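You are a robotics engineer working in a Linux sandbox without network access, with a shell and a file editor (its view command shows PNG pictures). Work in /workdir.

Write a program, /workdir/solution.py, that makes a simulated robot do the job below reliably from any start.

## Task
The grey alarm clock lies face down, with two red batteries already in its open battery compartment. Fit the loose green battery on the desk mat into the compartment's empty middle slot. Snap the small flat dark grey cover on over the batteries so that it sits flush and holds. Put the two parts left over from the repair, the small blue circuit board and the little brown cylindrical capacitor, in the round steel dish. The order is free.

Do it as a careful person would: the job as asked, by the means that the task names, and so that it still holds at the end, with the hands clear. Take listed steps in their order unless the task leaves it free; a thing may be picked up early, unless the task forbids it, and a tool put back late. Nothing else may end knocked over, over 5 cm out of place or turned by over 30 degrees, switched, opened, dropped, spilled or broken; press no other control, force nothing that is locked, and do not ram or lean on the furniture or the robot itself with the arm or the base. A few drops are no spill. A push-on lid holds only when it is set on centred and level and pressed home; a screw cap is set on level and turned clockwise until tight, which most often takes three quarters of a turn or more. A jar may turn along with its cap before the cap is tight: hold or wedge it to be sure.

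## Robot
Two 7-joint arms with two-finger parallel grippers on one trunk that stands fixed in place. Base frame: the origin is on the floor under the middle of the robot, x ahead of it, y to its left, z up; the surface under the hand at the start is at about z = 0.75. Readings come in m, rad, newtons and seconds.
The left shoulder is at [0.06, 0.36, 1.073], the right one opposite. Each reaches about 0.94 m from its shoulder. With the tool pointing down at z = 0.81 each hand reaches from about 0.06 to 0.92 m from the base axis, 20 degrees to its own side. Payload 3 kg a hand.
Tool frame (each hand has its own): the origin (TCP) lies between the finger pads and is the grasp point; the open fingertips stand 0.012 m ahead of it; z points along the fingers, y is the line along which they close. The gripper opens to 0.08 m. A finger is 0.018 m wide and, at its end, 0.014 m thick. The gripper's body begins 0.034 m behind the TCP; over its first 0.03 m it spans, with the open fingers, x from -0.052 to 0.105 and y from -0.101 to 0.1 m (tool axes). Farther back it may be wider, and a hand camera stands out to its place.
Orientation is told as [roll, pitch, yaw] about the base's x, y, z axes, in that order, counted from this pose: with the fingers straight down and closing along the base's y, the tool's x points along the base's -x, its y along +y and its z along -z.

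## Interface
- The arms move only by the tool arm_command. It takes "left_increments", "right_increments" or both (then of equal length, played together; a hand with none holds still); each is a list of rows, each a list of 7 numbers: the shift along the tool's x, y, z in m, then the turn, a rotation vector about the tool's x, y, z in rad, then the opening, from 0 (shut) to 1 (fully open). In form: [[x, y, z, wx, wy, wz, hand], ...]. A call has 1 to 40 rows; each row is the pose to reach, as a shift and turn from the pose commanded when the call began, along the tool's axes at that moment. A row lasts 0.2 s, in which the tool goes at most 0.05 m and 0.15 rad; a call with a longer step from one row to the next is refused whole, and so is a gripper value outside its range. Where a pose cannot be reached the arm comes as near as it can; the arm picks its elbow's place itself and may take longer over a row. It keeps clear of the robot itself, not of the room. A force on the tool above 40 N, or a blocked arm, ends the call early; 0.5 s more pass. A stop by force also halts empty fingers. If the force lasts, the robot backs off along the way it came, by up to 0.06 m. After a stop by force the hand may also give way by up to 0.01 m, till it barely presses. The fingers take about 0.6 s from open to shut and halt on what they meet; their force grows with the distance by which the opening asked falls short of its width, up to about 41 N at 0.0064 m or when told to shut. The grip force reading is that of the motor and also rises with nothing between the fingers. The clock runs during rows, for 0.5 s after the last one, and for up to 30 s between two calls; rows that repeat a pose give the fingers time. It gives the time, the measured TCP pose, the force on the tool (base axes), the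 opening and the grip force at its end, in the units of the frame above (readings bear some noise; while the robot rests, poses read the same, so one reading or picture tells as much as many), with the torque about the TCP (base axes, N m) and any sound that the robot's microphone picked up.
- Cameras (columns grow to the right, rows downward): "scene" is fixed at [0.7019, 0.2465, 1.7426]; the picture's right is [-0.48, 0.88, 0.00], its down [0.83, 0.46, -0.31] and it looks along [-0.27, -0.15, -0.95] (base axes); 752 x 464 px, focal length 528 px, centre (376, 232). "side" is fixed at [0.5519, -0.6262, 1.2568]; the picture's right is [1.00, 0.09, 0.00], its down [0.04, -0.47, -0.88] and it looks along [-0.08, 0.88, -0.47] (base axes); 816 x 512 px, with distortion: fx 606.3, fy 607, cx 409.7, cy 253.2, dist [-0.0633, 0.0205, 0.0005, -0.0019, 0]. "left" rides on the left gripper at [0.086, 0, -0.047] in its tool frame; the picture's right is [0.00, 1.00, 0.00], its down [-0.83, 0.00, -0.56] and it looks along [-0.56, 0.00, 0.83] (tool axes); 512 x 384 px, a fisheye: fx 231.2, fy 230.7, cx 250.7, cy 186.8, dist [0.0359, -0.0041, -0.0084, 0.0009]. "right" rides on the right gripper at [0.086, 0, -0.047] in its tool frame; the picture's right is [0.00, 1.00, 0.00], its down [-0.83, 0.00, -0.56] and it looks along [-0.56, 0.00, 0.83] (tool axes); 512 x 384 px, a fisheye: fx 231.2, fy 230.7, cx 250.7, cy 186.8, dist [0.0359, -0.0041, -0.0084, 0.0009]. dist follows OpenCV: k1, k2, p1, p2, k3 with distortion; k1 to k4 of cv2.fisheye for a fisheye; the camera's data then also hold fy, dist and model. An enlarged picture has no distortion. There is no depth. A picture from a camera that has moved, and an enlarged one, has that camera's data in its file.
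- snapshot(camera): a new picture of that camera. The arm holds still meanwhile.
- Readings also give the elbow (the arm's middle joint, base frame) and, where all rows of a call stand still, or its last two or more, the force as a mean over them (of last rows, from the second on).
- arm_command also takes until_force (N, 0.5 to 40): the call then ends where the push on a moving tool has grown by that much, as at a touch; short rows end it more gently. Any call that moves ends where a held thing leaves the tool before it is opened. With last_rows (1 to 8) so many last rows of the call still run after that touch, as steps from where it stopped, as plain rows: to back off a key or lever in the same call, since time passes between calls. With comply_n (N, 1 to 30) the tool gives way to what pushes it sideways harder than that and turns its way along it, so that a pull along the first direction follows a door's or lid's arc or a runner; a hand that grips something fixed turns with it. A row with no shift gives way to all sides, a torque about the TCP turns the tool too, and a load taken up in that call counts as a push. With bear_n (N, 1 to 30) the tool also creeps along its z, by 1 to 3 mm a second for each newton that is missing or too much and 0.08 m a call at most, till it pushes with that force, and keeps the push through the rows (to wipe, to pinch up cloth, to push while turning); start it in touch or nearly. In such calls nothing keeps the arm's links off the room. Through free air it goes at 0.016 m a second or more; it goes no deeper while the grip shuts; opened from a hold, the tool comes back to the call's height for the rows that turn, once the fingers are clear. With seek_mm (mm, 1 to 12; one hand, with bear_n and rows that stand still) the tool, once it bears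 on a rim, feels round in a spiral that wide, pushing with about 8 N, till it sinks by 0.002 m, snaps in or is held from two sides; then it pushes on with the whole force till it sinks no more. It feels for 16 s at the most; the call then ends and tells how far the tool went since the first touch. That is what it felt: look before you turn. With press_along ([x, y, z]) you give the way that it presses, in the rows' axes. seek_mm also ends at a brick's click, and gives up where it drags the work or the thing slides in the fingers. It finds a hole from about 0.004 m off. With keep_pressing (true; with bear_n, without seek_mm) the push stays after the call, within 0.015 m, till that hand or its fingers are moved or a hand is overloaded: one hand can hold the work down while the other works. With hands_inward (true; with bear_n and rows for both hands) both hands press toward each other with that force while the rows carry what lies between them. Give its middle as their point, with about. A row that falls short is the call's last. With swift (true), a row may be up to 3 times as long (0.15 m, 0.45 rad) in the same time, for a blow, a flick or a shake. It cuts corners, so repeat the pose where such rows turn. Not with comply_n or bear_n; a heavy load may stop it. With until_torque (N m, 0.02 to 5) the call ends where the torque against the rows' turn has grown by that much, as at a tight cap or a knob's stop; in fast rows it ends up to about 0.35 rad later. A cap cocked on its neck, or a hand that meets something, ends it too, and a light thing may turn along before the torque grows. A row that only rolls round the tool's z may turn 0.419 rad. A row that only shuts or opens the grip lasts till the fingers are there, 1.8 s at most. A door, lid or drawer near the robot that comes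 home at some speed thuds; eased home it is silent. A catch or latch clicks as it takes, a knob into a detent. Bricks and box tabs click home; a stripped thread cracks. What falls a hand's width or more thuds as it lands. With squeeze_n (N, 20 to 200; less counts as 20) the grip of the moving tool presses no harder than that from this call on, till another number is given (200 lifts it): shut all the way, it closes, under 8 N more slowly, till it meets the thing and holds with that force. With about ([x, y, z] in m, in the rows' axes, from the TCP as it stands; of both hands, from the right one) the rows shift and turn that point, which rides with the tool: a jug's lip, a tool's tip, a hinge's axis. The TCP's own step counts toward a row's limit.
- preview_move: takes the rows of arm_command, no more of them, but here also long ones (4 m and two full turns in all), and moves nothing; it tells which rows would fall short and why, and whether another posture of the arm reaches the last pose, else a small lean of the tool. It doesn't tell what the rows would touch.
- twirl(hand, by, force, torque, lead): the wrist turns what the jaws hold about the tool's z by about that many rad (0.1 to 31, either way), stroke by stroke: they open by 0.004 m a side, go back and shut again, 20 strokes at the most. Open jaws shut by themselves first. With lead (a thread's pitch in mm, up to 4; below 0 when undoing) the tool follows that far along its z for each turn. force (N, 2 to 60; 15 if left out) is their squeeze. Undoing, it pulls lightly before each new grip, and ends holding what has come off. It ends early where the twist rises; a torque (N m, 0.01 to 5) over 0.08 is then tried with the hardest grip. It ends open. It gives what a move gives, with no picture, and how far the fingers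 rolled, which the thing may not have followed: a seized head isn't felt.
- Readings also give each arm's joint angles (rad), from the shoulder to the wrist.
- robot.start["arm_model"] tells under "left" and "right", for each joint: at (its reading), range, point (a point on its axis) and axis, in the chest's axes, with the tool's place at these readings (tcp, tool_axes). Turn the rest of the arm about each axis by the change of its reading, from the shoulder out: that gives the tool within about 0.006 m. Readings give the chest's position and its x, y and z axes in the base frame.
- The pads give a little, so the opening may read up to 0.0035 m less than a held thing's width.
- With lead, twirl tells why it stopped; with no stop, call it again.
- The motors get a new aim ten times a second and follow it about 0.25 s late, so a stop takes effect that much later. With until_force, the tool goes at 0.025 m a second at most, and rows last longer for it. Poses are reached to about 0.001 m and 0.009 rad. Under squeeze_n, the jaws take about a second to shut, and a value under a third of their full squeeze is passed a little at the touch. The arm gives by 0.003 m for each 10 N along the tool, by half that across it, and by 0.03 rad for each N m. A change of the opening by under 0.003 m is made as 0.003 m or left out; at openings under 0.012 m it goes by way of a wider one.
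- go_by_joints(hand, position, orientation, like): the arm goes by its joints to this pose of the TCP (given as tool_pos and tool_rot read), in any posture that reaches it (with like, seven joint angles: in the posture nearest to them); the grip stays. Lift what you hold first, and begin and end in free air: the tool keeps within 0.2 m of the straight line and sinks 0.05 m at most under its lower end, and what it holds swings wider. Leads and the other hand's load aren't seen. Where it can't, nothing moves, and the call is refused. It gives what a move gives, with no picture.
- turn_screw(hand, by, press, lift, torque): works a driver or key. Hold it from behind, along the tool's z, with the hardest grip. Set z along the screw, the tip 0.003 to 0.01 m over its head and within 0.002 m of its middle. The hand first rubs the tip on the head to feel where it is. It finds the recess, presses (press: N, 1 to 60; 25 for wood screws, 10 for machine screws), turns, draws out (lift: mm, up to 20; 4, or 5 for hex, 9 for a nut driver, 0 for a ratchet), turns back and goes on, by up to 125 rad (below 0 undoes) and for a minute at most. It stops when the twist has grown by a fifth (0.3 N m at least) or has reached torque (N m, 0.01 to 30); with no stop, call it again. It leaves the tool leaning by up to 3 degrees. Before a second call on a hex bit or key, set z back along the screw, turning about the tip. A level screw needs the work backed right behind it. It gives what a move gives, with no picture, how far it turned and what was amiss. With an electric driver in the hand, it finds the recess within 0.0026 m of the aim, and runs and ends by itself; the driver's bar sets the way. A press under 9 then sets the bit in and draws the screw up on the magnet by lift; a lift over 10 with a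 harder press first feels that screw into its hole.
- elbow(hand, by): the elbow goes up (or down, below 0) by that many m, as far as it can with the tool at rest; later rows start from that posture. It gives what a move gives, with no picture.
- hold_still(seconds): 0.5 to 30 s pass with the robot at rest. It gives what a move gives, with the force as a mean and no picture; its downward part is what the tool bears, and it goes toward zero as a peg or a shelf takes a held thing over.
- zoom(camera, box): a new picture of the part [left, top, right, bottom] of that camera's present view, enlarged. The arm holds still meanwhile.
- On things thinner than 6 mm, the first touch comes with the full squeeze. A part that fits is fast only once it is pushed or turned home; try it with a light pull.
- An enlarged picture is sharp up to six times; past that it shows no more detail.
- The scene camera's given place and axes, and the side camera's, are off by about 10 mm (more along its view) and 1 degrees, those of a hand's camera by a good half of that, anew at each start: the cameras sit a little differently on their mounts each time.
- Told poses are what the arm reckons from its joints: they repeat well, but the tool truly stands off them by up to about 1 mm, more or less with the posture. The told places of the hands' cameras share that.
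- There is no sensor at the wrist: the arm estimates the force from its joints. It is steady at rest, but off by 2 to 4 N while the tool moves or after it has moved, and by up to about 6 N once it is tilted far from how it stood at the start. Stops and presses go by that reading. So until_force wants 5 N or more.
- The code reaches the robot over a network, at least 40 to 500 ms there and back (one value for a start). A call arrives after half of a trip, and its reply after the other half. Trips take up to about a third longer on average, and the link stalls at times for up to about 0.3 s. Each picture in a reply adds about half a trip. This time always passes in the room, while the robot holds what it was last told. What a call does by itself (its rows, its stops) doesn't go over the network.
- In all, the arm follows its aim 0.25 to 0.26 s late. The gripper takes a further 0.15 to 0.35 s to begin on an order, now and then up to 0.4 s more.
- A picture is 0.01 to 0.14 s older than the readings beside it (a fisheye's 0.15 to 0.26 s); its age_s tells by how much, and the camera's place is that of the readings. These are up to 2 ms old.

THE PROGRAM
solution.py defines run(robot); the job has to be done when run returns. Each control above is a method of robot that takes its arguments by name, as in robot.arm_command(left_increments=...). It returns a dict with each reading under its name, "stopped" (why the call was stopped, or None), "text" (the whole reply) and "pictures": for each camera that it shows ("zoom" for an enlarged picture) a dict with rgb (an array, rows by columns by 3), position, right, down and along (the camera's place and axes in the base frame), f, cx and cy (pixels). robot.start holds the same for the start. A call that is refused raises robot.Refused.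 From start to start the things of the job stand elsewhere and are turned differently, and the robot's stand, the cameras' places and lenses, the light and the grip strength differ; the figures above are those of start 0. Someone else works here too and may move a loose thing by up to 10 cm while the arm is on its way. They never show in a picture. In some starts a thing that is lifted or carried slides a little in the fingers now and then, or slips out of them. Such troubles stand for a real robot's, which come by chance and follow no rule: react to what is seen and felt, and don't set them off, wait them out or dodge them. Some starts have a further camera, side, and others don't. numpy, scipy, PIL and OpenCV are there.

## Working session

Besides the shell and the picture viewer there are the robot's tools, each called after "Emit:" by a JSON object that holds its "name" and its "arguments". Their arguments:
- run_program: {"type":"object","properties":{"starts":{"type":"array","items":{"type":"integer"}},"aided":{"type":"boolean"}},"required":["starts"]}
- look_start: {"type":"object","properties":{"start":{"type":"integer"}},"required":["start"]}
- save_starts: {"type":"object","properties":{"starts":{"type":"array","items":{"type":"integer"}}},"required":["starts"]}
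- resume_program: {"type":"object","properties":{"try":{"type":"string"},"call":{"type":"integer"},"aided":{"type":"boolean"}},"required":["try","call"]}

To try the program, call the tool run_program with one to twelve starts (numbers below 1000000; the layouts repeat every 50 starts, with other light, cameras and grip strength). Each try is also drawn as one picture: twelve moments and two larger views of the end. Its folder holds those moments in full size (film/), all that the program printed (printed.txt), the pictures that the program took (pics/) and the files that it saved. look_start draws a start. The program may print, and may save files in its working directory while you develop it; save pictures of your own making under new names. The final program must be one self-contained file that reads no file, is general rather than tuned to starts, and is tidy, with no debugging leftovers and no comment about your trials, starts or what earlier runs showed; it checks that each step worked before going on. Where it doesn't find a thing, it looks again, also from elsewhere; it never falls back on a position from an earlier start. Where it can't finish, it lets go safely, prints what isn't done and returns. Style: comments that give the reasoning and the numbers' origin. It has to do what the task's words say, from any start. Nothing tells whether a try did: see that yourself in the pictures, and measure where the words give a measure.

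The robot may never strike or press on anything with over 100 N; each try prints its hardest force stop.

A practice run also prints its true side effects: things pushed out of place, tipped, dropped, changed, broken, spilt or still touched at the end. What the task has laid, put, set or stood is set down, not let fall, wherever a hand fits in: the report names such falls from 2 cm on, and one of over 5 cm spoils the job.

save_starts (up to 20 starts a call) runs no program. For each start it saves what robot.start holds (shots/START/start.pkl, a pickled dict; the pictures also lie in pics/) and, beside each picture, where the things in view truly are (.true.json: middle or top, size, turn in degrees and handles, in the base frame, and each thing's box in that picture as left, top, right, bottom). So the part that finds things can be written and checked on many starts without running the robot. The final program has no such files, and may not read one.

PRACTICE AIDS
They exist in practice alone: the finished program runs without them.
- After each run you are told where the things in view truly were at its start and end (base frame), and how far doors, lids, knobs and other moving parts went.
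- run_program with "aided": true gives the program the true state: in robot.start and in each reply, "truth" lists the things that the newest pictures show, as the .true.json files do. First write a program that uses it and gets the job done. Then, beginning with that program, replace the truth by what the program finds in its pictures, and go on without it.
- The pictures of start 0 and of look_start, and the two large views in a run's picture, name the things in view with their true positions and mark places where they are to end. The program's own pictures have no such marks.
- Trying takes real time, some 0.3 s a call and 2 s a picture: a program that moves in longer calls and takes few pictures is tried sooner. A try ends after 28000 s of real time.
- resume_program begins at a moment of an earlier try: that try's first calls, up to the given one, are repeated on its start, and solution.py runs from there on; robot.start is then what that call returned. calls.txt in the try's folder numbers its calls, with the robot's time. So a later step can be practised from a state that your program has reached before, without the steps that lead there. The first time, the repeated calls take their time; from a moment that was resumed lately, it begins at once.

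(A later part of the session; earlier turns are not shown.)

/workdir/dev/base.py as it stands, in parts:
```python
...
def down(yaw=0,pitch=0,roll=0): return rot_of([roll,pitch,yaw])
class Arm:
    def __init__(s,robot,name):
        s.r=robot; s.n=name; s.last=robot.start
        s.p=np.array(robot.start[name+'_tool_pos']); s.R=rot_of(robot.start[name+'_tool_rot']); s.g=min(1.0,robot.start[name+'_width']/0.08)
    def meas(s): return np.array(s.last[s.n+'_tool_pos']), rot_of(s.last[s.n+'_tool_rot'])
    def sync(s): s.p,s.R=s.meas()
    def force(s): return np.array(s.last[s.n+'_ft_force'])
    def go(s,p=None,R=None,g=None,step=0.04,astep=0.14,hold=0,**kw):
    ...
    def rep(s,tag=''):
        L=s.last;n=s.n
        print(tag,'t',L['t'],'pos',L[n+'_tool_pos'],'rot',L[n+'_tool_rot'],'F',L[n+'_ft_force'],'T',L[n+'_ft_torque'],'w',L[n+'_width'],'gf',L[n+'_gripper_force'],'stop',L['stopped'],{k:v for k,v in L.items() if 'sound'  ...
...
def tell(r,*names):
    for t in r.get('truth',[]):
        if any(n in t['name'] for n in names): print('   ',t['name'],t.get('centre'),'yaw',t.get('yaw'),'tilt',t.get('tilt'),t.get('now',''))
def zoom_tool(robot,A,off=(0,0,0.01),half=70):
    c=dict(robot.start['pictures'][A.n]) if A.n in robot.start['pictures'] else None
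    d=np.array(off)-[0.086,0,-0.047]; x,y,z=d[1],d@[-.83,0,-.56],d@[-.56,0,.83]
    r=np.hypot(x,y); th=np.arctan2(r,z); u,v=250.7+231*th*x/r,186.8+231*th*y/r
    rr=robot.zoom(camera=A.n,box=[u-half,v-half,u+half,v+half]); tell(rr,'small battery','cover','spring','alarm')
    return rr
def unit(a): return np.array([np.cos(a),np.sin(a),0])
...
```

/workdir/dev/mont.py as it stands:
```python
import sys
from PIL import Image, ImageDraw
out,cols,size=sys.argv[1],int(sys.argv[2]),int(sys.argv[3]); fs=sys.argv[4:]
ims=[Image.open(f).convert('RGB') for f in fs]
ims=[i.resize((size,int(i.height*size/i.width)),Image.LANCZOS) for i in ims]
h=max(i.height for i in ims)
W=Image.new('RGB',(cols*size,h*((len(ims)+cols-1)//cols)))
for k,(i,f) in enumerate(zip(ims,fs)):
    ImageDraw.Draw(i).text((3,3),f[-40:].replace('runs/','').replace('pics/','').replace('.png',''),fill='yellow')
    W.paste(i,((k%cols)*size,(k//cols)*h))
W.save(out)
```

View /workdir/tmp/a.png

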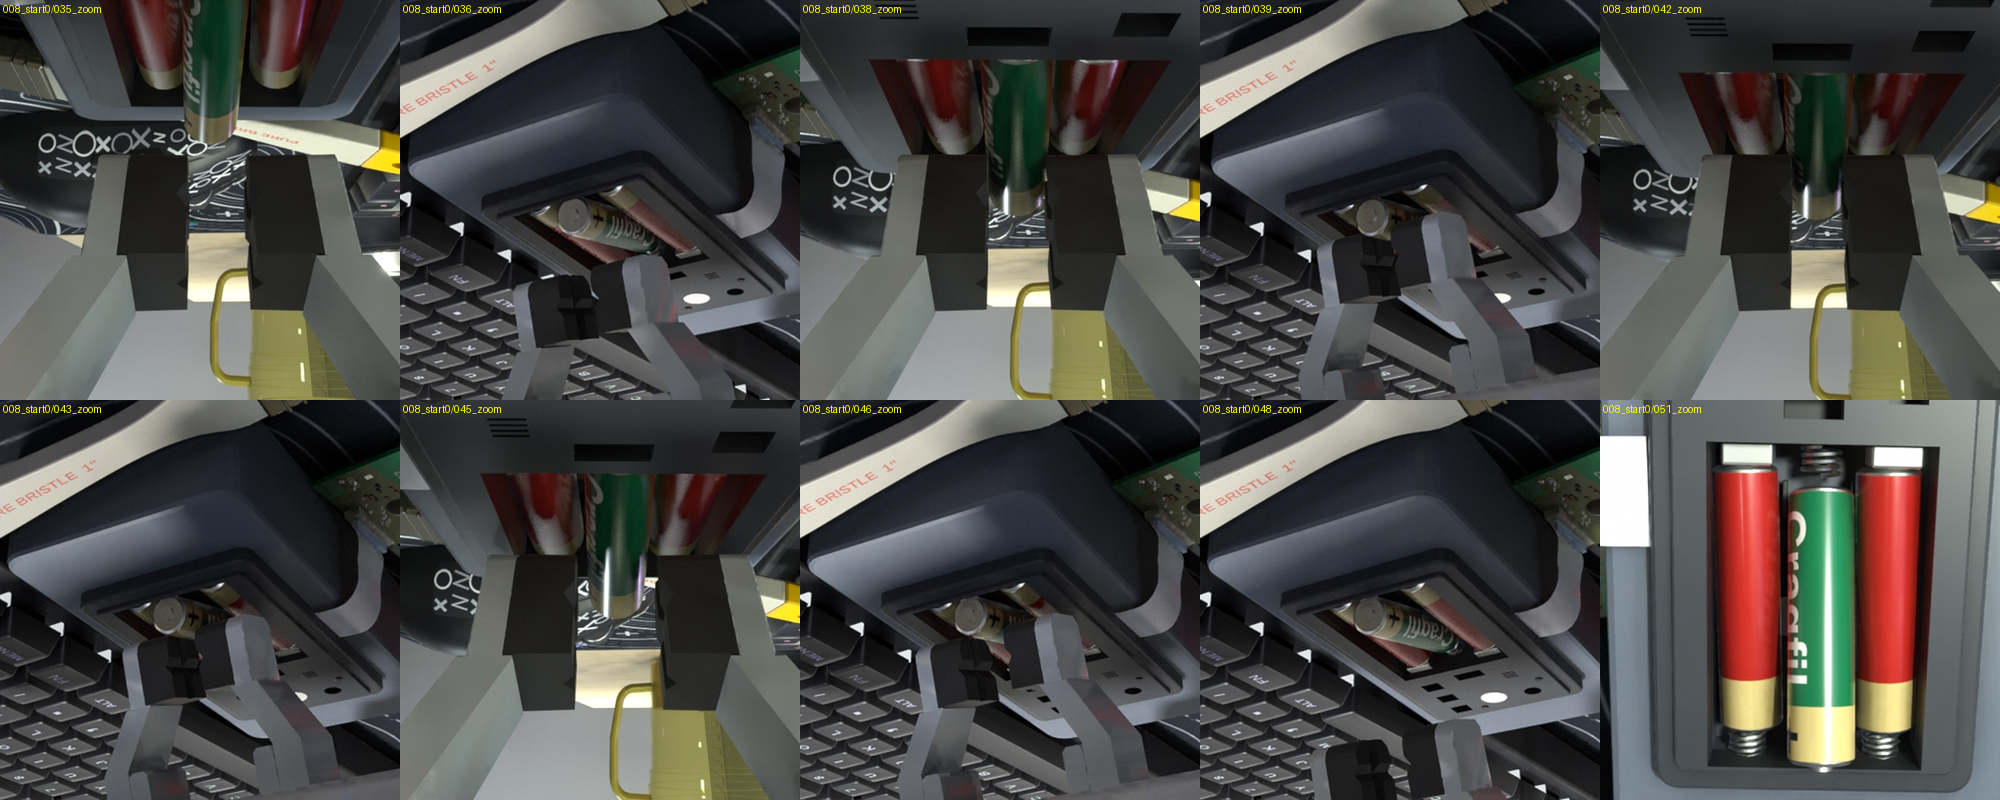

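```bash
cd /workdir; sed -i "s|s.g=min(1.0,robot.start\[name+'_width'\]/0.08)|s.g=0.0 if robot.start[name+'_gripper_force']>5 else min(1.0,robot.start[name+'_width']/0.08)|" dev/base.py
cat > dev/e6.py <<'E'
def run(robot):
    L=Arm(robot,'left'); Rr=Arm(robot,'right'); d=np.radians
    s=np.array([0.6016,0.2740,0.]); a=unit(d(84))
    R=down(d(-96))
    def fine(p,R):
        L.go(p,R,step=0.01)
        L.sync(); L.go(p,R); L.rep('fine'); print('   err',np.round((L.meas()[0]-p)*1000,2))
    def obs(): 
        r=robot.zoom(camera='right',box=[250-42,187-42,250+42,187+42]); tell(r,'small battery','spring')
    def st(tag):
        p=L.meas()[0]; T={t['name']+str(round(t['centre'][0]-0.602,2)+0):t for t in L.last['truth'] if 'centre' in t}
        print(tag,'a %.1f z %.1f'%((p-s)@a*1000+9,p[2]*1000-12),'F',L.force(),[(t['name'][:14],t['centre'],t.get('now',t.get('yaw'))) for t in T.values() if t['name'] in('centre battery spring','alarm clock') or (t['name']=='small battery' and abs(t['centre'][0]-0.602)<0.005)],L.last['stopped'])
    obs()
    L.go(s+a*(-0.039)+Z*0.83,R,g=0)
    fine(s+a*(-0.039)+Z*(0.7935+0.012),R); obs()
    for k in np.arange(-27,-18.4,1):
        L.go(s+a*(k/1000-0.009)+Z*(0.7935+0.012),hold=2); st(k)
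    obs()
    L.go(L.p+Z*0.03,step=0.01); obs()
    R=down(d(-95.3),pitch=d(90-55.9)); cam=s+Z*0.79-(R@np.array([-0.56,0,0.83]))*0.13
    L.go(cam-R@np.array([0.086,0,-0.047]),R); r=robot.zoom(camera='left',box=[250-60,187-60,250+60,187+60]); tell(r,'small battery','spring')
E
cat dev/base.py dev/e6.py > solution.py; tail -1 runs/008_start0/calls.txt
```

```text
41 55.9 s zoom
```

Emit:
{"name": "resume_program", "arguments": {"try": "runs/008_start0", "call": 41, "aided": true}}

```text
start 0: the program ran to its end; ended at 74 s after 19 calls; force stops 0; side effects: none; picture: runs/009_start0/film.png
truly, at the start (base frame, m): small battery middle [0.48, 0.022, 0.758], turned 84.0 degrees; centre clock battery slot top [0.603, 0.275, 0.779], turned -95.0 degrees; alarm clock middle [0.605, 0.296, 0.772], turned -95.0 degrees; salvaged circuit board middle [0.534, -0.113, 0.757], turned 132.0 degrees; steel parts dish middle [0.702, -0.04, 0.774], turned -86.0 degrees; capacitor middle [0.453, 0.037, 0.759], turned -89.0 degrees; test lead plug middle [0.486, 0.34, 0.787], turned -5.0 degrees; range dial middle [0.481, 0.375, 0.783], turned to 135.0 degrees (shut 0.0, open 270.0); test lead plug middle [0.485, 0.326, 0.787], turned -5.0 degrees; space key middle [0.667, 0.375, 0.782], slid to -0.0 (shut 0.0, open 0.004); alt key middle [0.669, 0.447, 0.782], slid to -0.0 (shut 0.0, open 0.004); v key middle [0.687, 0.396, 0.782], slid to -0.0 (shut 0.0, open 0.004); c key middle [0.688, 0.415, 0.782], slid to -0.0 (shut 0.0, open 0.004); sys key middle [0.67, 0.47, 0.782], slid to -0.0 (shut 0.0, open 0.004); menu mouse button middle [0.585, 0.094, 0.775], slid to -0.0 (shut 0.0, open 0.001); b key middle [0.686, 0.377, 0.782], slid to -0.0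 (shut 0.0, open 0.004)
truly, at the end (base frame, m): small battery middle [0.604, 0.276, 0.79], turned -89.0 degrees; centre clock battery slot top [0.602, 0.278, 0.779], turned -96.0 degrees; alarm clock middle [0.605, 0.299, 0.772], turned -96.0 degrees; salvaged circuit board middle [0.534, -0.113, 0.757], turned 132.0 degrees; steel parts dish middle [0.702, -0.04, 0.774], turned -86.0 degrees; capacitor middle [0.706, -0.034, 0.773], turned -135.0 degrees; rear battery spring middle [0.611, 0.253, 0.784], slid to 0.0011 (shut 0.0, open 0.003); near battery spring middle [0.588, 0.255, 0.784], slid to 0.0011 (shut 0.0, open 0.003); small battery middle [0.614, 0.277, 0.785], turned -96.0 degrees; small battery middle [0.591, 0.28, 0.785], turned -95.0 degrees; flat brush middle [0.579, 0.206, 0.774], turned 171.0 degrees; second ctrl key middle [0.663, 0.232, 0.782], slid to -0.0 (shut 0.0, open 0.004); centre battery spring middle [0.605, 0.301, 0.784], slid to -0.0 (shut 0.0, open 0.003); contour desk mat middle [0.6, 0.25, 0.751], turned -90.0 degrees; menu key middle [0.663, 0.256, 0.782], slid to -0.0 (shut 0.0, open 0.004); left key middle [0.662, 0.206, 0.782], slid to -0.0 (shut 0.0, open 0.004)
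truly, parts that move: range dial turns from 0 (shut) to 270 (open) degrees: 135 at the start, 135 to 135 on the way, 135 at the end; space key slides from 0 (shut) to 4 (open) mm: -0 at the start, -0 to -0 on the way, -0 at the end; alt key slides from 0 (shut) to 4 (open) mm: -0 at the start, -0 to -0 on the way, -0 at the end; v key slides from 0 (shut) to 4 (open) mm: -0 at the start, -0 to -0 on the way, -0 at the end; c key slides from 0 (shut) to 4 (open) mm: -0 at the start, -0 to -0 on the way, -0 at the end; sys key slides from 0 (shut) to 4 (open) mm: -0 at the start, -0 to -0 on the way, -0 at the end; menu mouse button slides from 0 (shut) to 1 (open) mm: -0 at the start, -0 to -0 on the way, -0 at the end; b key slides from 0 (shut) to 4 (open) mm: -0 at the start, -0 to -0 on the way, -0 at the end
m clock', [0.604, 0.295, 0.772], -96.0), ('centre battery', [0.605, 0.297, 0.784], -0.0)] None
-26.0 a -25.9 z 793.0 F [-2.1  0.6 -0.9] [('small battery', [0.602, 0.271, 0.79], -95.0), ('alarm clock', [0.604, 0.295, 0.772], -96.0), ('centre battery', [0.605, 0.297, 0.784], -0.0)] None
-25.0 a -24.6 z 793.0 F [-2.5  0.6 -0.2] [('small battery', [0.602, 0.271, 0.79], -95.0), ('alarm clock', [0.604, 0.295, 0.772], -96.0), ('centre battery', [0.605, 0.297, 0.784], -0.0)] None
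-24.0 a -24.7 z 793.0 F [-2.5  0.6 -0.2] [('small battery', [0.602, 0.271, 0.79], -95.0), ('alarm clock', [0.604, 0.295, 0.772], -96.0), ('centre battery', [0.605, 0.297, 0.784], -0.0)] None
-23.0 a -23.2 z 793.1 F [-3.  -1.2  0.1] [('small battery', [0.603, 0.273, 0.79], -94.0), ('alarm clock', [0.604, 0.295, 0.772], -96.0), ('centre battery', [0.605, 0.298, 0.784], -0.0)] None
-22.0 a -21.9 z 793.4 F [-2.7  0.5 -0.2] [('small battery', [0.604, 0.274, 0.79], -89.0), ('alarm clock', [0.604, 0.296, 0.772], -96.0), ('centre battery', [0.605, 0.299, 0.784], -0.0)] None
-21.0 a -20.6 z 793.4 F [-2.1  1.4 -0.2] [('small battery', [0.604, 0.275, 0.79], -89.0), ('alarm clock', [0.605, 0.297, 0.772], -96.0), ('centre battery', [0.605, 0.3, 0.784], -0.0)] None
-20.0 a -19.6 z 793.5 F [-2.2 -0.1  0. ] [('small battery', [0.604, 0.276, 0.79], -89.0), ('alarm clock', [0.605, 0.298, 0.772], -96.0), ('centre battery', [0.605, 0.301, 0.784], -0.0)] None
-19.0 a -19.3 z 793.2 F [-3.5  1.4 -0.3] [('small battery', [0.604, 0.276, 0.79], -88.0), ('alarm clock', [0.605, 0.298, 0.772], -96.0), ('centre battery', [0.605, 0.301, 0.784], -0.0)] None
    small battery [0.604, 0.276, 0.79] yaw -88.0 tilt 40 
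    small battery [0.614, 0.277, 0.785] yaw -96.0 tilt 0 
    small battery [0.591, 0.28, 0.785] yaw -95.0 tilt 0 
    centre battery spring [0.605, 0.301, 0.784] yaw None tilt None -0.0
    small battery [0.604, 0.276, 0.79] yaw -89.0 tilt 39 
    small battery [0.591, 0.28, 0.785] yaw -95.0 tilt 0 
    small battery [0.614, 0.277, 0.785] yaw -96.0 tilt 0 
    centre battery spring [0.605, 0.301, 0.784] yaw None tilt None -0.0
    small battery [0.604, 0.276, 0.79] yaw -89.0 tilt 39 
    rear battery spring [0.611, 0.253, 0.784] yaw None tilt None 0.0011
    near battery spring [0.588, 0.255, 0.784] yaw None tilt None 0.0011
    small battery [0.614, 0.277, 0.785] yaw -96.0 tilt 0 
    small battery [0.591, 0.28, 0.785] yaw -95.0 tilt 0 
    centre battery spring [0.605, 0.301, 0.784] yaw None tilt None -0.0
```

```bash
cd /workdir; python3 dev/mont.py tmp/a.png 4 450 $(ls runs/009_start0/pics/*zoom.png | tail -4)
```

```text
(no output)
```

View /workdir/tmp/a.png

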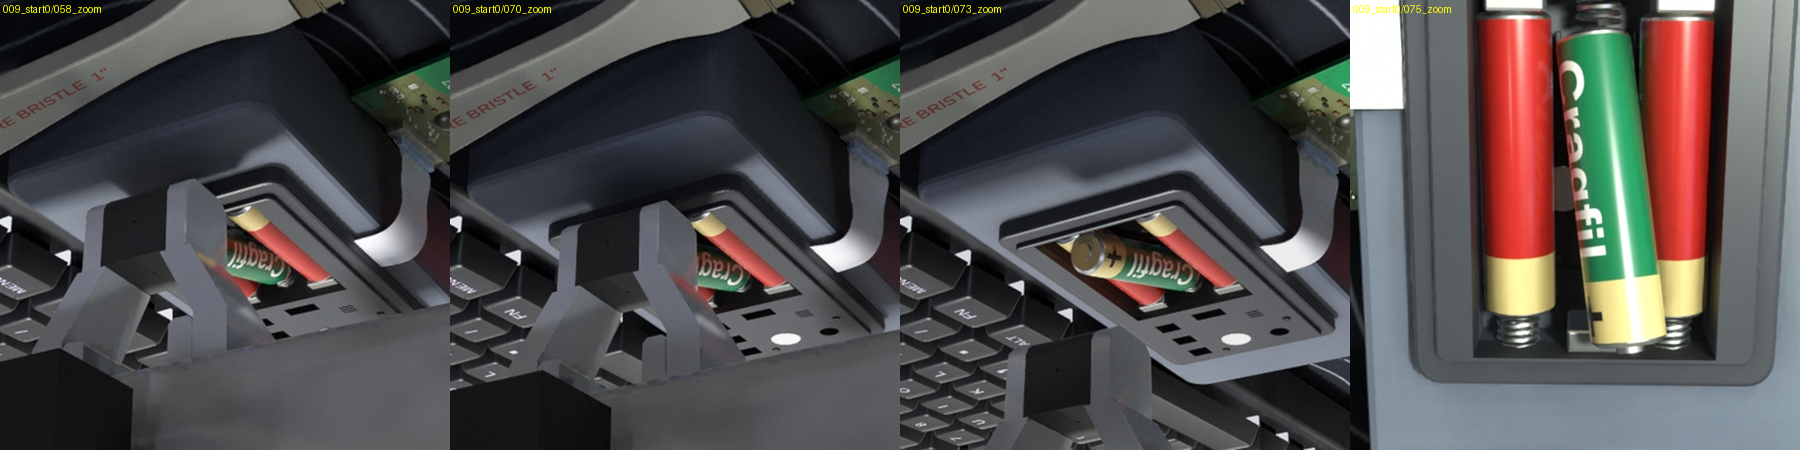

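```bash
cd /workdir; cat > dev/e7.py <<'E'
def run(robot):
    L=Arm(robot,'left'); Rr=Arm(robot,'right'); d=np.radians
    s=np.array([0.6016,0.2740,0.]); a=unit(d(84))
    R=down(d(-96))
    def fine(p,R):
        L.go(p,R,step=0.01)
        L.sync(); L.go(p,R)
    def obs(): 
        r=robot.zoom(camera='right',box=[250-42,187-42,250+42,187+42])
    def st(tag):
        p=L.meas()[0]; T=[t for t in L.last['truth'] if 'centre' in t]
        F=L.force()
        print(tag,'a %.1f z %.1f'%((p-s)@a*1000,p[2]*1000-12),'Fa %.1f Fz %.1f'%(F@a,F[2]),[(t['centre'],t.get('now',t.get('yaw'))) for t in T if t['name'] in('centre battery spring','alarm clock') or (t['name']=='small battery' and abs(t['centre'][0]-0.602)<0.005)],L.last['stopped'])
    obs()
    L.go(s+a*(-0.021)+Z*0.83,R,g=0)
    fine(s+a*(-0.021)+Z*(0.802+0.012),R); st('over')
    for z in (0.800,0.799,0.798,0.797,0.796):
        L.go(s+a*(-0.021)+Z*(z+0.012),hold=2); st(z)
    obs()
    for k in np.arange(-20,-11,1):
        L.go(s+a*(k/1000)+Z*(z+0.012),hold=2); st(k)
    obs()
    L.go(L.p+Z*0.03,step=0.01); obs()
    R=down(d(-95.3),pitch=d(90-55.9)); cam=s+Z*0.79-(R@np.array([-0.56,0,0.83]))*0.13
    L.go(cam-R@np.array([0.086,0,-0.047]),R); r=robot.zoom(camera='left',box=[250-60,187-60,250+60,187+60]); tell(r,'small battery','spring')
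E
cat dev/base.py dev/e7.py > solution.py
```

```text
(no output)
```

Emit:
{"name": "resume_program", "arguments": {"try": "runs/008_start0", "call": 41, "aided": true}}

```text
start 0: the program ran to its end; ended at 80 s after 24 calls; force stops 0; side effects: none; picture: runs/010_start0/film.png
truly, at the start (base frame, m): small battery middle [0.48, 0.022, 0.758], turned 84.0 degrees; centre clock battery slot top [0.603, 0.275, 0.779], turned -95.0 degrees; alarm clock middle [0.605, 0.296, 0.772], turned -95.0 degrees; salvaged circuit board middle [0.534, -0.113, 0.757], turned 132.0 degrees; steel parts dish middle [0.702, -0.04, 0.774], turned -86.0 degrees; capacitor middle [0.453, 0.037, 0.759], turned -89.0 degrees; test lead plug middle [0.486, 0.34, 0.787], turned -5.0 degrees; range dial middle [0.481, 0.375, 0.783], turned to 135.0 degrees (shut 0.0, open 270.0); test lead plug middle [0.485, 0.326, 0.787], turned -5.0 degrees; space key middle [0.667, 0.375, 0.782], slid to -0.0 (shut 0.0, open 0.004); alt key middle [0.669, 0.447, 0.782], slid to -0.0 (shut 0.0, open 0.004); v key middle [0.687, 0.396, 0.782], slid to -0.0 (shut 0.0, open 0.004); c key middle [0.688, 0.415, 0.782], slid to -0.0 (shut 0.0, open 0.004); sys key middle [0.67, 0.47, 0.782], slid to -0.0 (shut 0.0, open 0.004); menu mouse button middle [0.585, 0.094, 0.775], slid to -0.0 (shut 0.0, open 0.001); b key middle [0.686, 0.377, 0.782], slid to -0.0 (shut 0.0, open 0.004)
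truly, at the end (base frame, m): small battery middle [0.603, 0.279, 0.79], turned -94.0 degrees; centre clock battery slot top [0.602, 0.28, 0.779], turned -96.0 degrees; alarm clock middle [0.605, 0.301, 0.772], turned -96.0 degrees; salvaged circuit board middle [0.534, -0.113, 0.757], turned 132.0 degrees; steel parts dish middle [0.702, -0.04, 0.774], turned -86.0 degrees; capacitor middle [0.706, -0.034, 0.773], turned -135.0 degrees; near battery spring middle [0.588, 0.258, 0.784], slid to 0.0011 (shut 0.0, open 0.003); rear battery spring middle [0.611, 0.255, 0.784], slid to 0.0011 (shut 0.0, open 0.003); small battery middle [0.614, 0.28, 0.785], turned -96.0 degrees; small battery middle [0.591, 0.282, 0.785], turned -96.0 degrees; flat brush middle [0.579, 0.206, 0.774], turned 171.0 degrees; centre battery spring middle [0.605, 0.304, 0.784], slid to -0.0 (shut 0.0, open 0.003); second ctrl key middle [0.663, 0.232, 0.782], slid to -0.0 (shut 0.0, open 0.004); contour desk mat middle [0.6, 0.25, 0.751], turned -90.0 degrees; menu key middle [0.663, 0.256, 0.782], slid to -0.0 (shut 0.0, open 0.004); left key middle [0.662, 0.206, 0.782], slid to -0.0 (shut 0.0, open 0.004)
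truly, parts that move: range dial turns from 0 (shut) to 270 (open) degrees: 135 at the start, 135 to 135 on the way, 135 at the end; space key slides from 0 (shut) to 4 (open) mm: -0 at the start, -0 to -0 on the way, -0 at the end; alt key slides from 0 (shut) to 4 (open) mm: -0 at the start, -0 to -0 on the way, -0 at the end; v key slides from 0 (shut) to 4 (open) mm: -0 at the start, -0 to -0 on the way, -0 at the end; c key slides from 0 (shut) to 4 (open) mm: -0 at the start, -0 to -0 on the way, -0 at the end; sys key slides from 0 (shut) to 4 (open) mm: -0 at the start, -0 to -0 on the way, -0 at the end; menu mouse button slides from 0 (shut) to 1 (open) mm: -0 at the start, -0 to -0 on the way, -0 at the end; b key slides from 0 (shut) to 4 (open) mm: -0 at the start, -0 to -0 on the way, -0 at the end
over a -20.7 z 801.7 Fa -0.5 Fz -1.9 [([0.602, 0.271, 0.79], -95.0), ([0.604, 0.295, 0.772], -96.0), ([0.605, 0.297, 0.784], -0.0)] None
0.8 a -21.0 z 800.5 Fa 1.4 Fz 0.8 [([0.602, 0.271, 0.79], -95.0), ([0.604, 0.295, 0.772], -96.0), ([0.605, 0.297, 0.784], -0.0)] None
0.799 a -21.2 z 800.4 Fa 1.4 Fz 3.7 [([0.602, 0.271, 0.79], -95.0), ([0.604, 0.295, 0.772], -96.0), ([0.605, 0.297, 0.784], -0.0)] None
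0.798 a -21.7 z 800.4 Fa 0.7 Fz 6.2 [([0.602, 0.271, 0.791], -95.0), ([0.604, 0.295, 0.772], -96.0), ([0.605, 0.297, 0.784], -0.0)] None
0.797 a -21.2 z 800.4 Fa 1.3 Fz 6.2 [([0.602, 0.271, 0.791], -95.0), ([0.604, 0.295, 0.772], -96.0), ([0.605, 0.297, 0.784], -0.0)] None
0.796 a -22.8 z 800.1 Fa -2.6 Fz 10.4 [([0.603, 0.271, 0.794], -95.0), ([0.604, 0.295, 0.772], -96.0), ([0.605, 0.297, 0.784], -0.0)] None
-20 a -20.3 z 800.0 Fa -0.8 Fz 7.2 [([0.602, 0.272, 0.79], -94.0), ([0.604, 0.295, 0.772], -96.0), ([0.605, 0.297, 0.784], -0.0)] None
-19 a -20.3 z 800.0 Fa -1.4 Fz 7.3 [([0.602, 0.272, 0.79], -94.0), ([0.604, 0.295, 0.772], -96.0), ([0.605, 0.297, 0.784], -0.0)] None
-18 a -19.7 z 799.9 Fa -3.4 Fz 7.1 [([0.602, 0.272, 0.79], -94.0), ([0.604, 0.295, 0.772], -96.0), ([0.605, 0.297, 0.784], -0.0)] None
-17 a -18.3 z 799.6 Fa -2.4 Fz 7.7 [([0.602, 0.274, 0.79], -94.0), ([0.604, 0.296, 0.772], -96.0), ([0.605, 0.298, 0.784], 0.0001)] None
-16 a -18.1 z 799.6 Fa -2.8 Fz 8.3 [([0.602, 0.274, 0.79], -94.0), ([0.604, 0.296, 0.772], -96.0), ([0.605, 0.299, 0.784], 0.0001)] None
-15 a -17.0 z 799.7 Fa -1.5 Fz 8.8 [([0.602, 0.275, 0.79], -94.0), ([0.604, 0.297, 0.772], -96.0), ([0.605, 0.3, 0.784], 0.0001)] None
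-14 a -15.9 z 799.8 Fa -2.0 Fz 9.3 [([0.602, 0.276, 0.79], -94.0), ([0.604, 0.298, 0.772], -96.0), ([0.605, 0.301, 0.784], 0.0002)] None
-13 a -15.8 z 799.8 Fa -2.1 Fz 9.5 [([0.602, 0.276, 0.79], -94.0), ([0.604, 0.298, 0.772], -96.0), ([0.605, 0.301, 0.784], 0.0002)] None
-12 a -14.1 z 800.0 Fa -2.0 Fz 9.2 [([0.603, 0.278, 0.79], -94.0), ([0.605, 0.3, 0.772], -96.0), ([0.605, 0.303, 0.784], 0.0002)] None
    small battery [0.603, 0.279, 0.79] yaw -94.0 tilt 33 
    near battery spring [0.588, 0.258, 0.784] yaw None tilt None 0.0011
    rear battery spring [0.611, 0.255, 0.784] yaw None tilt None 0.0011
    small battery [0.614, 0.28, 0.785] yaw -96.0 tilt 0 
    small battery [0.591, 0.282, 0.785] yaw -96.0 tilt 0 
    centre battery spring [0.605, 0.304, 0.784] yaw None tilt None -0.0
```

```bash
cd /workdir; head -8 runs/010_start0/printed.txt; python3 dev/mont.py tmp/a.png 4 450 $(ls runs/010_start0/pics/*zoom.png | tail -4)
```

```text
over a -20.7 z 801.7 Fa -0.5 Fz -1.9 [([0.602, 0.271, 0.79], -95.0), ([0.604, 0.295, 0.772], -96.0), ([0.605, 0.297, 0.784], -0.0)] None
0.8 a -21.0 z 800.5 Fa 1.4 Fz 0.8 [([0.602, 0.271, 0.79], -95.0), ([0.604, 0.295, 0.772], -96.0), ([0.605, 0.297, 0.784], -0.0)] None
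0.799 a -21.2 z 800.4 Fa 1.4 Fz 3.7 [([0.602, 0.271, 0.79], -95.0), ([0.604, 0.295, 0.772], -96.0), ([0.605, 0.297, 0.784], -0.0)] None
0.798 a -21.7 z 800.4 Fa 0.7 Fz 6.2 [([0.602, 0.271, 0.791], -95.0), ([0.604, 0.295, 0.772], -96.0), ([0.605, 0.297, 0.784], -0.0)] None
0.797 a -21.2 z 800.4 Fa 1.3 Fz 6.2 [([0.602, 0.271, 0.791], -95.0), ([0.604, 0.295, 0.772], -96.0), ([0.605, 0.297, 0.784], -0.0)] None
0.796 a -22.8 z 800.1 Fa -2.6 Fz 10.4 [([0.603, 0.271, 0.794], -95.0), ([0.604, 0.295, 0.772], -96.0), ([0.605, 0.297, 0.784], -0.0)] None
-20 a -20.3 z 800.0 Fa -0.8 Fz 7.2 [([0.602, 0.272, 0.79], -94.0), ([0.604, 0.295, 0.772], -96.0), ([0.605, 0.297, 0.784], -0.0)] None
-19 a -20.3 z 800.0 Fa -1.4 Fz 7.3 [([0.602, 0.272, 0.79], -94.0), ([0.604, 0.295, 0.772], -96.0), ([0.605, 0.297, 0.784], -0.0)] None
```

View /workdir/tmp/a.png

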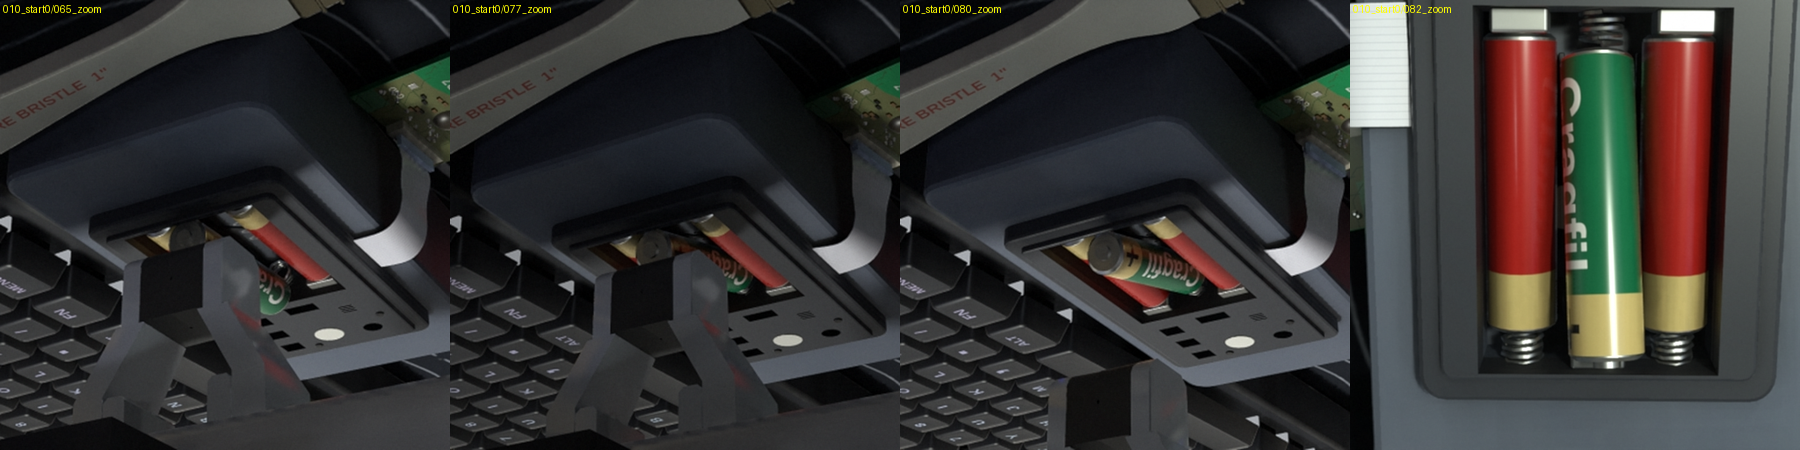

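```bash
cd /workdir; cat > dev/e8.py <<'E'
def run(robot):
    L=Arm(robot,'left'); Rr=Arm(robot,'right'); d=np.radians
    s=np.array([0.6024,0.2753,0.]); a=unit(d(84.7))
    Mt=np.array([0.0337,0,0.0083])
    def pose(Ma,Mz,th):
        R=down(d(-95.3),pitch=-d(th)); return s+a*Ma/1000+Z*Mz-R@Mt,R
    def fine(p,R):
        L.go(p,R,step=0.01); L.sync(); L.go(p,R)
    def st(tag):
        p=L.meas()[0]; T=[t for t in L.last['truth'] if 'centre' in t]
        F=L.force()
        print(tag,'a %.1f z %.1f w %.1f'%((p-s)@a*1000,p[2]*1000-12,L.last['left_width']*1000),'Fa %.1f Fz %.1f gf %.1f'%(F@a,F[2],L.last['left_gripper_force']),[(t['centre'],t.get('now',t.get('yaw'))) for t in T if t['name'] in('centre battery spring','alarm clock') or (t['name']=='small battery' and abs(t['centre'][0]-0.602)<0.005)],L.last['stopped'])
    R=down(d(55),pitch=d(28-55.9)); cam=s+Z*0.79-(R@np.array([-0.56,0,0.83]))*0.3
    Rr.go(cam-R@np.array([0.086,0,-0.047]),R)
    def obs(): robot.zoom(camera='right',box=[250-42,187-42,250+42,187+42])
    fine(*pose(18.5,0.800,20)); obs(); st('over')
    L.go(*pose(18.5,0.7885,20),step=0.004); st('down'); obs()
    L.go(g=0.0125/0.08,hold=3); st('open'); obs()
    L.go(L.p+Z*0.03,step=0.01)
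    R=down(d(-5.3),pitch=d(90-55.9)); cam=s+Z*0.79-(R@np.array([-0.56,0,0.83]))*0.13
    L.go(cam-R@np.array([0.086,0,-0.047]),R,g=0.066/0.08); r=robot.zoom(camera='left',box=[250-60,187-60,250+60,187+60]); st('look')
    # pinch
    def pp(w,z2,roll):  # finger 2 inner tip edge at a=37
        R=down(d(-5.3),roll=-roll); return s+a*0.037+Z*z2-R@np.array([0,w/2,0.012]),R
    fine(*pp(0.066,0.80,0.04)); zoom_tool(robot,L,half=110)
    L.go(*pp(0.066,0.787,0.04),step=0.003,hold=1); st('press'); zoom_tool(robot,L,half=110)
    for w in (0.062,0.0585,0.055):
        L.go(*pp(w,0.787,0.04),g=w/0.08,hold=3); st(w)
    zoom_tool(robot,L,half=110)
    L.go(*pp(w,0.787,0.0),hold=2); st('roll'); zoom_tool(robot,L,half=110)
    L.go(*pp(0.060,0.787,0.0),g=0.06/0.08,hold=3); st('open'); zoom_tool(robot,L,half=110)
    L.go(L.p+Z*0.03,step=0.01); obs()
    R=down(d(-5.3),pitch=d(90-55.9)); cam=s+Z*0.79-(R@np.array([-0.56,0,0.83]))*0.13
    L.go(cam-R@np.array([0.086,0,-0.047]),R); r=robot.zoom(camera='left',box=[250-60,187-60,250+60,187+60]); st('look')
E
sed -i "s/; tell(rr,'small battery','cover','spring','alarm')//" dev/base.py
cat dev/base.py dev/e8.py > solution.py
```

```text
(no output)
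```

Emit:
{"name": "resume_program", "arguments": {"try": "runs/007_start0", "call": 22, "aided": true}}

```text
start 0: the program crashed; ended at 53 s after 14 calls; force stops 0; side effects: none; picture: runs/011_start0/film.png
truly, at the start (base frame, m): small battery middle [0.48, 0.022, 0.758], turned 84.0 degrees; centre clock battery slot top [0.603, 0.275, 0.779], turned -95.0 degrees; alarm clock middle [0.605, 0.296, 0.772], turned -95.0 degrees; salvaged circuit board middle [0.534, -0.113, 0.757], turned 132.0 degrees; steel parts dish middle [0.702, -0.04, 0.774], turned -86.0 degrees; capacitor middle [0.453, 0.037, 0.759], turned -89.0 degrees; test lead plug middle [0.486, 0.34, 0.787], turned -5.0 degrees; range dial middle [0.481, 0.375, 0.783], turned to 135.0 degrees (shut 0.0, open 270.0); test lead plug middle [0.485, 0.326, 0.787], turned -5.0 degrees; space key middle [0.667, 0.375, 0.782], slid to -0.0 (shut 0.0, open 0.004); alt key middle [0.669, 0.447, 0.782], slid to -0.0 (shut 0.0, open 0.004); v key middle [0.687, 0.396, 0.782], slid to -0.0 (shut 0.0, open 0.004); c key middle [0.688, 0.415, 0.782], slid to -0.0 (shut 0.0, open 0.004); sys key middle [0.67, 0.47, 0.782], slid to -0.0 (shut 0.0, open 0.004); menu mouse button middle [0.585, 0.094, 0.775], slid to -0.0 (shut 0.0, open 0.001); b key middle [0.686, 0.377, 0.782], slid to -0.0 (shut 0.0, open 0.004)
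truly, at the end (base frame, m): small battery middle [0.603, 0.273, 0.79], turned -95.0 degrees; centre clock battery slot top [0.603, 0.275, 0.779], turned -95.0 degrees; alarm clock middle [0.605, 0.296, 0.772], turned -95.0 degrees; salvaged circuit board middle [0.534, -0.113, 0.757], turned 132.0 degrees; steel parts dish middle [0.702, -0.04, 0.774], turned -86.0 degrees; capacitor middle [0.706, -0.034, 0.773], turned -135.0 degrees; small battery middle [0.591, 0.277, 0.785], turned -93.0 degrees; small battery middle [0.614, 0.274, 0.785], turned -93.0 degrees; centre battery spring middle [0.605, 0.299, 0.784], slid to -0.0 (shut 0.0, open 0.003); near battery spring middle [0.589, 0.252, 0.784], slid to 0.0012 (shut 0.0, open 0.003); rear battery spring middle [0.612, 0.25, 0.784], slid to 0.0012 (shut 0.0, open 0.003); ribbon cable middle [0.567, 0.296, 0.777], its own corners [[0.564, 0.304, 0.762], [0.564, 0.287, 0.762], [0.577, 0.287, 0.788], [0.578, 0.304, 0.788]], 53% lying open; contour desk mat middle [0.6, 0.25, 0.751], turned -90.0 degrees; fn key middle [0.664, 0.28, 0.782], slid to -0.0 (shut 0.0, open 0.004); menu key middle [0.663, 0.256, 0.782], slid to -0.0 (shut 0.0, open 0.004); second alt key middle [0.665, 0.304, 0.782], slid to -0.0 (shut 0.0, open 0.004)
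truly, parts that move: range dial turns from 0 (shut) to 270 (open) degrees: 135 at the start, 135 to 135 on the way, 135 at the end; space key slides from 0 (shut) to 4 (open) mm: -0 at the start, -0 to -0 on the way, -0 at the end; alt key slides from 0 (shut) to 4 (open) mm: -0 at the start, -0 to -0 on the way, -0 at the end; v key slides from 0 (shut) to 4 (open) mm: -0 at the start, -0 to -0 on the way, -0 at the end; c key slides from 0 (shut) to 4 (open) mm: -0 at the start, -0 to -0 on the way, -0 at the end; sys key slides from 0 (shut) to 4 (open) mm: -0 at the start, -0 to -0 on the way, -0 at the end; menu mouse button slides from 0 (shut) to 1 (open) mm: -0 at the start, -0 to -0 on the way, -0 at the end; b key slides from 0 (shut) to 4 (open) mm: -0 at the start, -0 to -0 on the way, -0 at the end
over a -10.3 z 808.2 w 9.0 Fa -1.9 Fz -1.2 gf 40.7 [([0.602, 0.273, 0.807], -95.0), ([0.605, 0.296, 0.772], -95.0), ([0.605, 0.299, 0.784], -0.0)] None
down a -9.9 z 796.3 w 9.0 Fa -1.7 Fz 0.9 gf 41.1 [([0.603, 0.274, 0.796], -95.0), ([0.605, 0.296, 0.772], -95.0), ([0.605, 0.299, 0.784], -0.0)] None
open a -9.8 z 796.1 w 12.9 Fa -1.5 Fz 0.6 gf 0.1 [([0.603, 0.273, 0.79], -95.0), ([0.605, 0.296, 0.772], -95.0), ([0.605, 0.299, 0.784], -0.0)] None
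look a 0.0 z 821.1 w 66.2 Fa -1.2 Fz -1.1 gf 0.2 [([0.603, 0.273, 0.79], -95.0), ([0.605, 0.296, 0.772], -95.0), ([0.605, 0.299, 0.784], -0.0)] None
Traceback (most recent call last):
  File "solution.py", line 81, in run
    fine(*pp(0.066,0.80,0.04)); zoom_tool(robot,L,half=110)
                                ~~~~~~~~~^^^^^^^^^^^^^^^^^^
  File "solution.py", line 53, in zoom_tool
    rr=robot.zoom(camera=A.n,box=[u-half,v-half,u+half,v+half])
Refused: 387.3379495968351 is not a number from 0 to 384
```

```bash
cd /workdir; python3 dev/mont.py tmp/a.png 5 400 $(ls runs/011_start0/pics/*zoom.png | tail -10)
```

```text
(no output)
```

View /workdir/tmp/a.png

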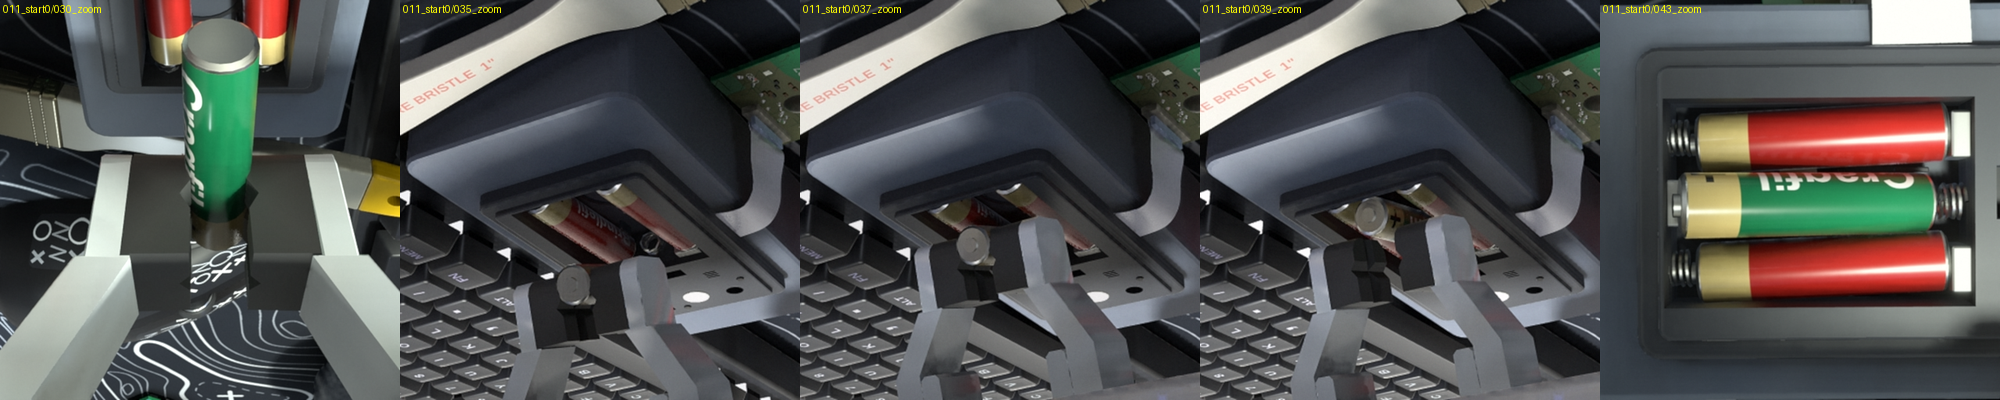

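```bash
cd /workdir; tail -6 runs/011_start0/calls.txt; python3 - <<'E'
s=open('dev/e8.py').read()
a=s.index("    R=down(d(55)"); b=s.index("    # pinch")
s=s[:a]+"    def obs(): robot.zoom(camera='right',box=[250-42,187-42,250+42,187+42])\n"+s[b:]
s=s.replace('half=110','half=100')
open('dev/e9.py','w').write(s)
E
cat dev/base.py dev/e9.py > solution.py
```

```text
30 44.9 s zoom
31 46.4 s arm_command
32 49.7 s arm_command
33 49.8 s zoom
34 51.9 s arm_command
35 52.7 s arm_command
```

Emit:
{"name": "resume_program", "arguments": {"try": "runs/011_start0", "call": 34, "aided": true}}

```text
start 0: the program ran to its end; ended at 67 s after 17 calls; force stops 0; side effects: none; picture: runs/012_start0/film.png
truly, at the start (base frame, m): small battery middle [0.48, 0.022, 0.758], turned 84.0 degrees; centre clock battery slot top [0.603, 0.275, 0.779], turned -95.0 degrees; alarm clock middle [0.605, 0.296, 0.772], turned -95.0 degrees; salvaged circuit board middle [0.534, -0.113, 0.757], turned 132.0 degrees; steel parts dish middle [0.702, -0.04, 0.774], turned -86.0 degrees; capacitor middle [0.453, 0.037, 0.759], turned -89.0 degrees; test lead plug middle [0.486, 0.34, 0.787], turned -5.0 degrees; range dial middle [0.481, 0.375, 0.783], turned to 135.0 degrees (shut 0.0, open 270.0); test lead plug middle [0.485, 0.326, 0.787], turned -5.0 degrees; space key middle [0.667, 0.375, 0.782], slid to -0.0 (shut 0.0, open 0.004); alt key middle [0.669, 0.447, 0.782], slid to -0.0 (shut 0.0, open 0.004); v key middle [0.687, 0.396, 0.782], slid to -0.0 (shut 0.0, open 0.004); c key middle [0.688, 0.415, 0.782], slid to -0.0 (shut 0.0, open 0.004); sys key middle [0.67, 0.47, 0.782], slid to -0.0 (shut 0.0, open 0.004); menu mouse button middle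 [0.585, 0.094, 0.775], slid to -0.0 (shut 0.0, open 0.001); b key middle [0.686, 0.377, 0.782], slid to -0.0 (shut 0.0, open 0.004)
truly, at the end (base frame, m): small battery middle [0.603, 0.277, 0.789], turned -96.0 degrees; centre clock battery slot top [0.603, 0.278, 0.779], turned -95.0 degrees; alarm clock middle [0.605, 0.299, 0.772], turned -95.0 degrees; salvaged circuit board middle [0.534, -0.113, 0.757], turned 132.0 degrees; steel parts dish middle [0.702, -0.04, 0.774], turned -86.0 degrees; capacitor middle [0.706, -0.034, 0.773], turned -135.0 degrees; fn key middle [0.664, 0.28, 0.782], slid to -0.0 (shut 0.0, open 0.004); menu key middle [0.663, 0.256, 0.782], slid to -0.0 (shut 0.0, open 0.004); small battery middle [0.614, 0.277, 0.785], turned -94.0 degrees; rear battery spring middle [0.613, 0.253, 0.784], slid to 0.0011 (shut 0.0, open 0.003); second alt key middle [0.665, 0.304, 0.782], slid to -0.0 (shut 0.0, open 0.004); slash key middle [0.683, 0.282, 0.782], slid to -0.0 (shut 0.0, open 0.004); second ctrl key middle [0.663, 0.232, 0.782], slid to -0.0 (shut 0.0, open 0.004); second shift key middle [0.682, 0.246, 0.782], slid to -0.0 (shut 0.0, open 0.004); period key middle [0.684, 0.301, 0.782], slid to -0.0 (shut 0.0, open 0.004); centre battery spring middle [0.605, 0.302, 0.784], slid to 0.0009 (shut 0.0, open 0.003)
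truly, parts that move: range dial turns from 0 (shut) to 270 (open) degrees: 135 at the start, 135 to 135 on the way, 135 at the end; space key slides from 0 (shut) to 4 (open) mm: -0 at the start, -0 to -0 on the way, -0 at the end; alt key slides from 0 (shut) to 4 (open) mm: -0 at the start, -0 to -0 on the way, -0 at the end; v key slides from 0 (shut) to 4 (open) mm: -0 at the start, -0 to -0 on the way, -0 at the end; c key slides from 0 (shut) to 4 (open) mm: -0 at the start, -0 to -0 on the way, -0 at the end; sys key slides from 0 (shut) to 4 (open) mm: -0 at the start, -0 to -0 on the way, -0 at the end; menu mouse button slides from 0 (shut) to 1 (open) mm: -0 at the start, -0 to -0 on the way, -0 at the end; b key slides from 0 (shut) to 4 (open) mm: -0 at the start, -0 to -0 on the way, -0 at the end
press a 4.0 z 793.0 w 66.2 Fa 1.9 Fz 10.2 gf 0.0 [([0.603, 0.273, 0.79], -95.0), ([0.605, 0.296, 0.772], -95.0), ([0.605, 0.298, 0.784], -0.0)] None
0.062 a 4.7 z 793.3 w 61.7 Fa -2.1 Fz 9.4 gf 0.1 [([0.603, 0.271, 0.79], -95.0), ([0.605, 0.294, 0.772], -95.0), ([0.605, 0.297, 0.784], -0.0)] None
0.0585 a 8.1 z 793.2 w 59.1 Fa -0.9 Fz 10.2 gf 1.4 [([0.604, 0.275, 0.79], -95.0), ([0.606, 0.296, 0.772], -95.0), ([0.606, 0.3, 0.784], 0.0013)] None
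0.055 a 8.7 z 793.2 w 56.7 Fa -3.5 Fz 11.2 gf 6.7 [([0.604, 0.277, 0.79], -96.0), ([0.606, 0.296, 0.772], -95.0), ([0.606, 0.301, 0.784], 0.003)] None
roll a 8.4 z 792.1 w 55.4 Fa -0.1 Fz 8.4 gf 1.2 [([0.604, 0.278, 0.789], -96.0), ([0.606, 0.297, 0.772], -95.0), ([0.606, 0.302, 0.784], 0.003)] None
open a 8.1 z 792.2 w 59.4 Fa 3.9 Fz 7.5 gf 0.0 [([0.604, 0.278, 0.789], -96.0), ([0.606, 0.299, 0.772], -95.0), ([0.606, 0.302, 0.784], 0.0009)] None
look a -0.6 z 821.3 w 60.5 Fa -1.0 Fz -1.1 gf 0.1 [([0.603, 0.277, 0.789], -96.0), ([0.605, 0.299, 0.772], -95.0), ([0.605, 0.302, 0.784], 0.0009)] None
```

```bash
cd /workdir; python3 dev/mont.py tmp/a.png 4 480 $(ls runs/012_start0/pics/*zoom.png | tail -7)
```

```text
(no output)
```

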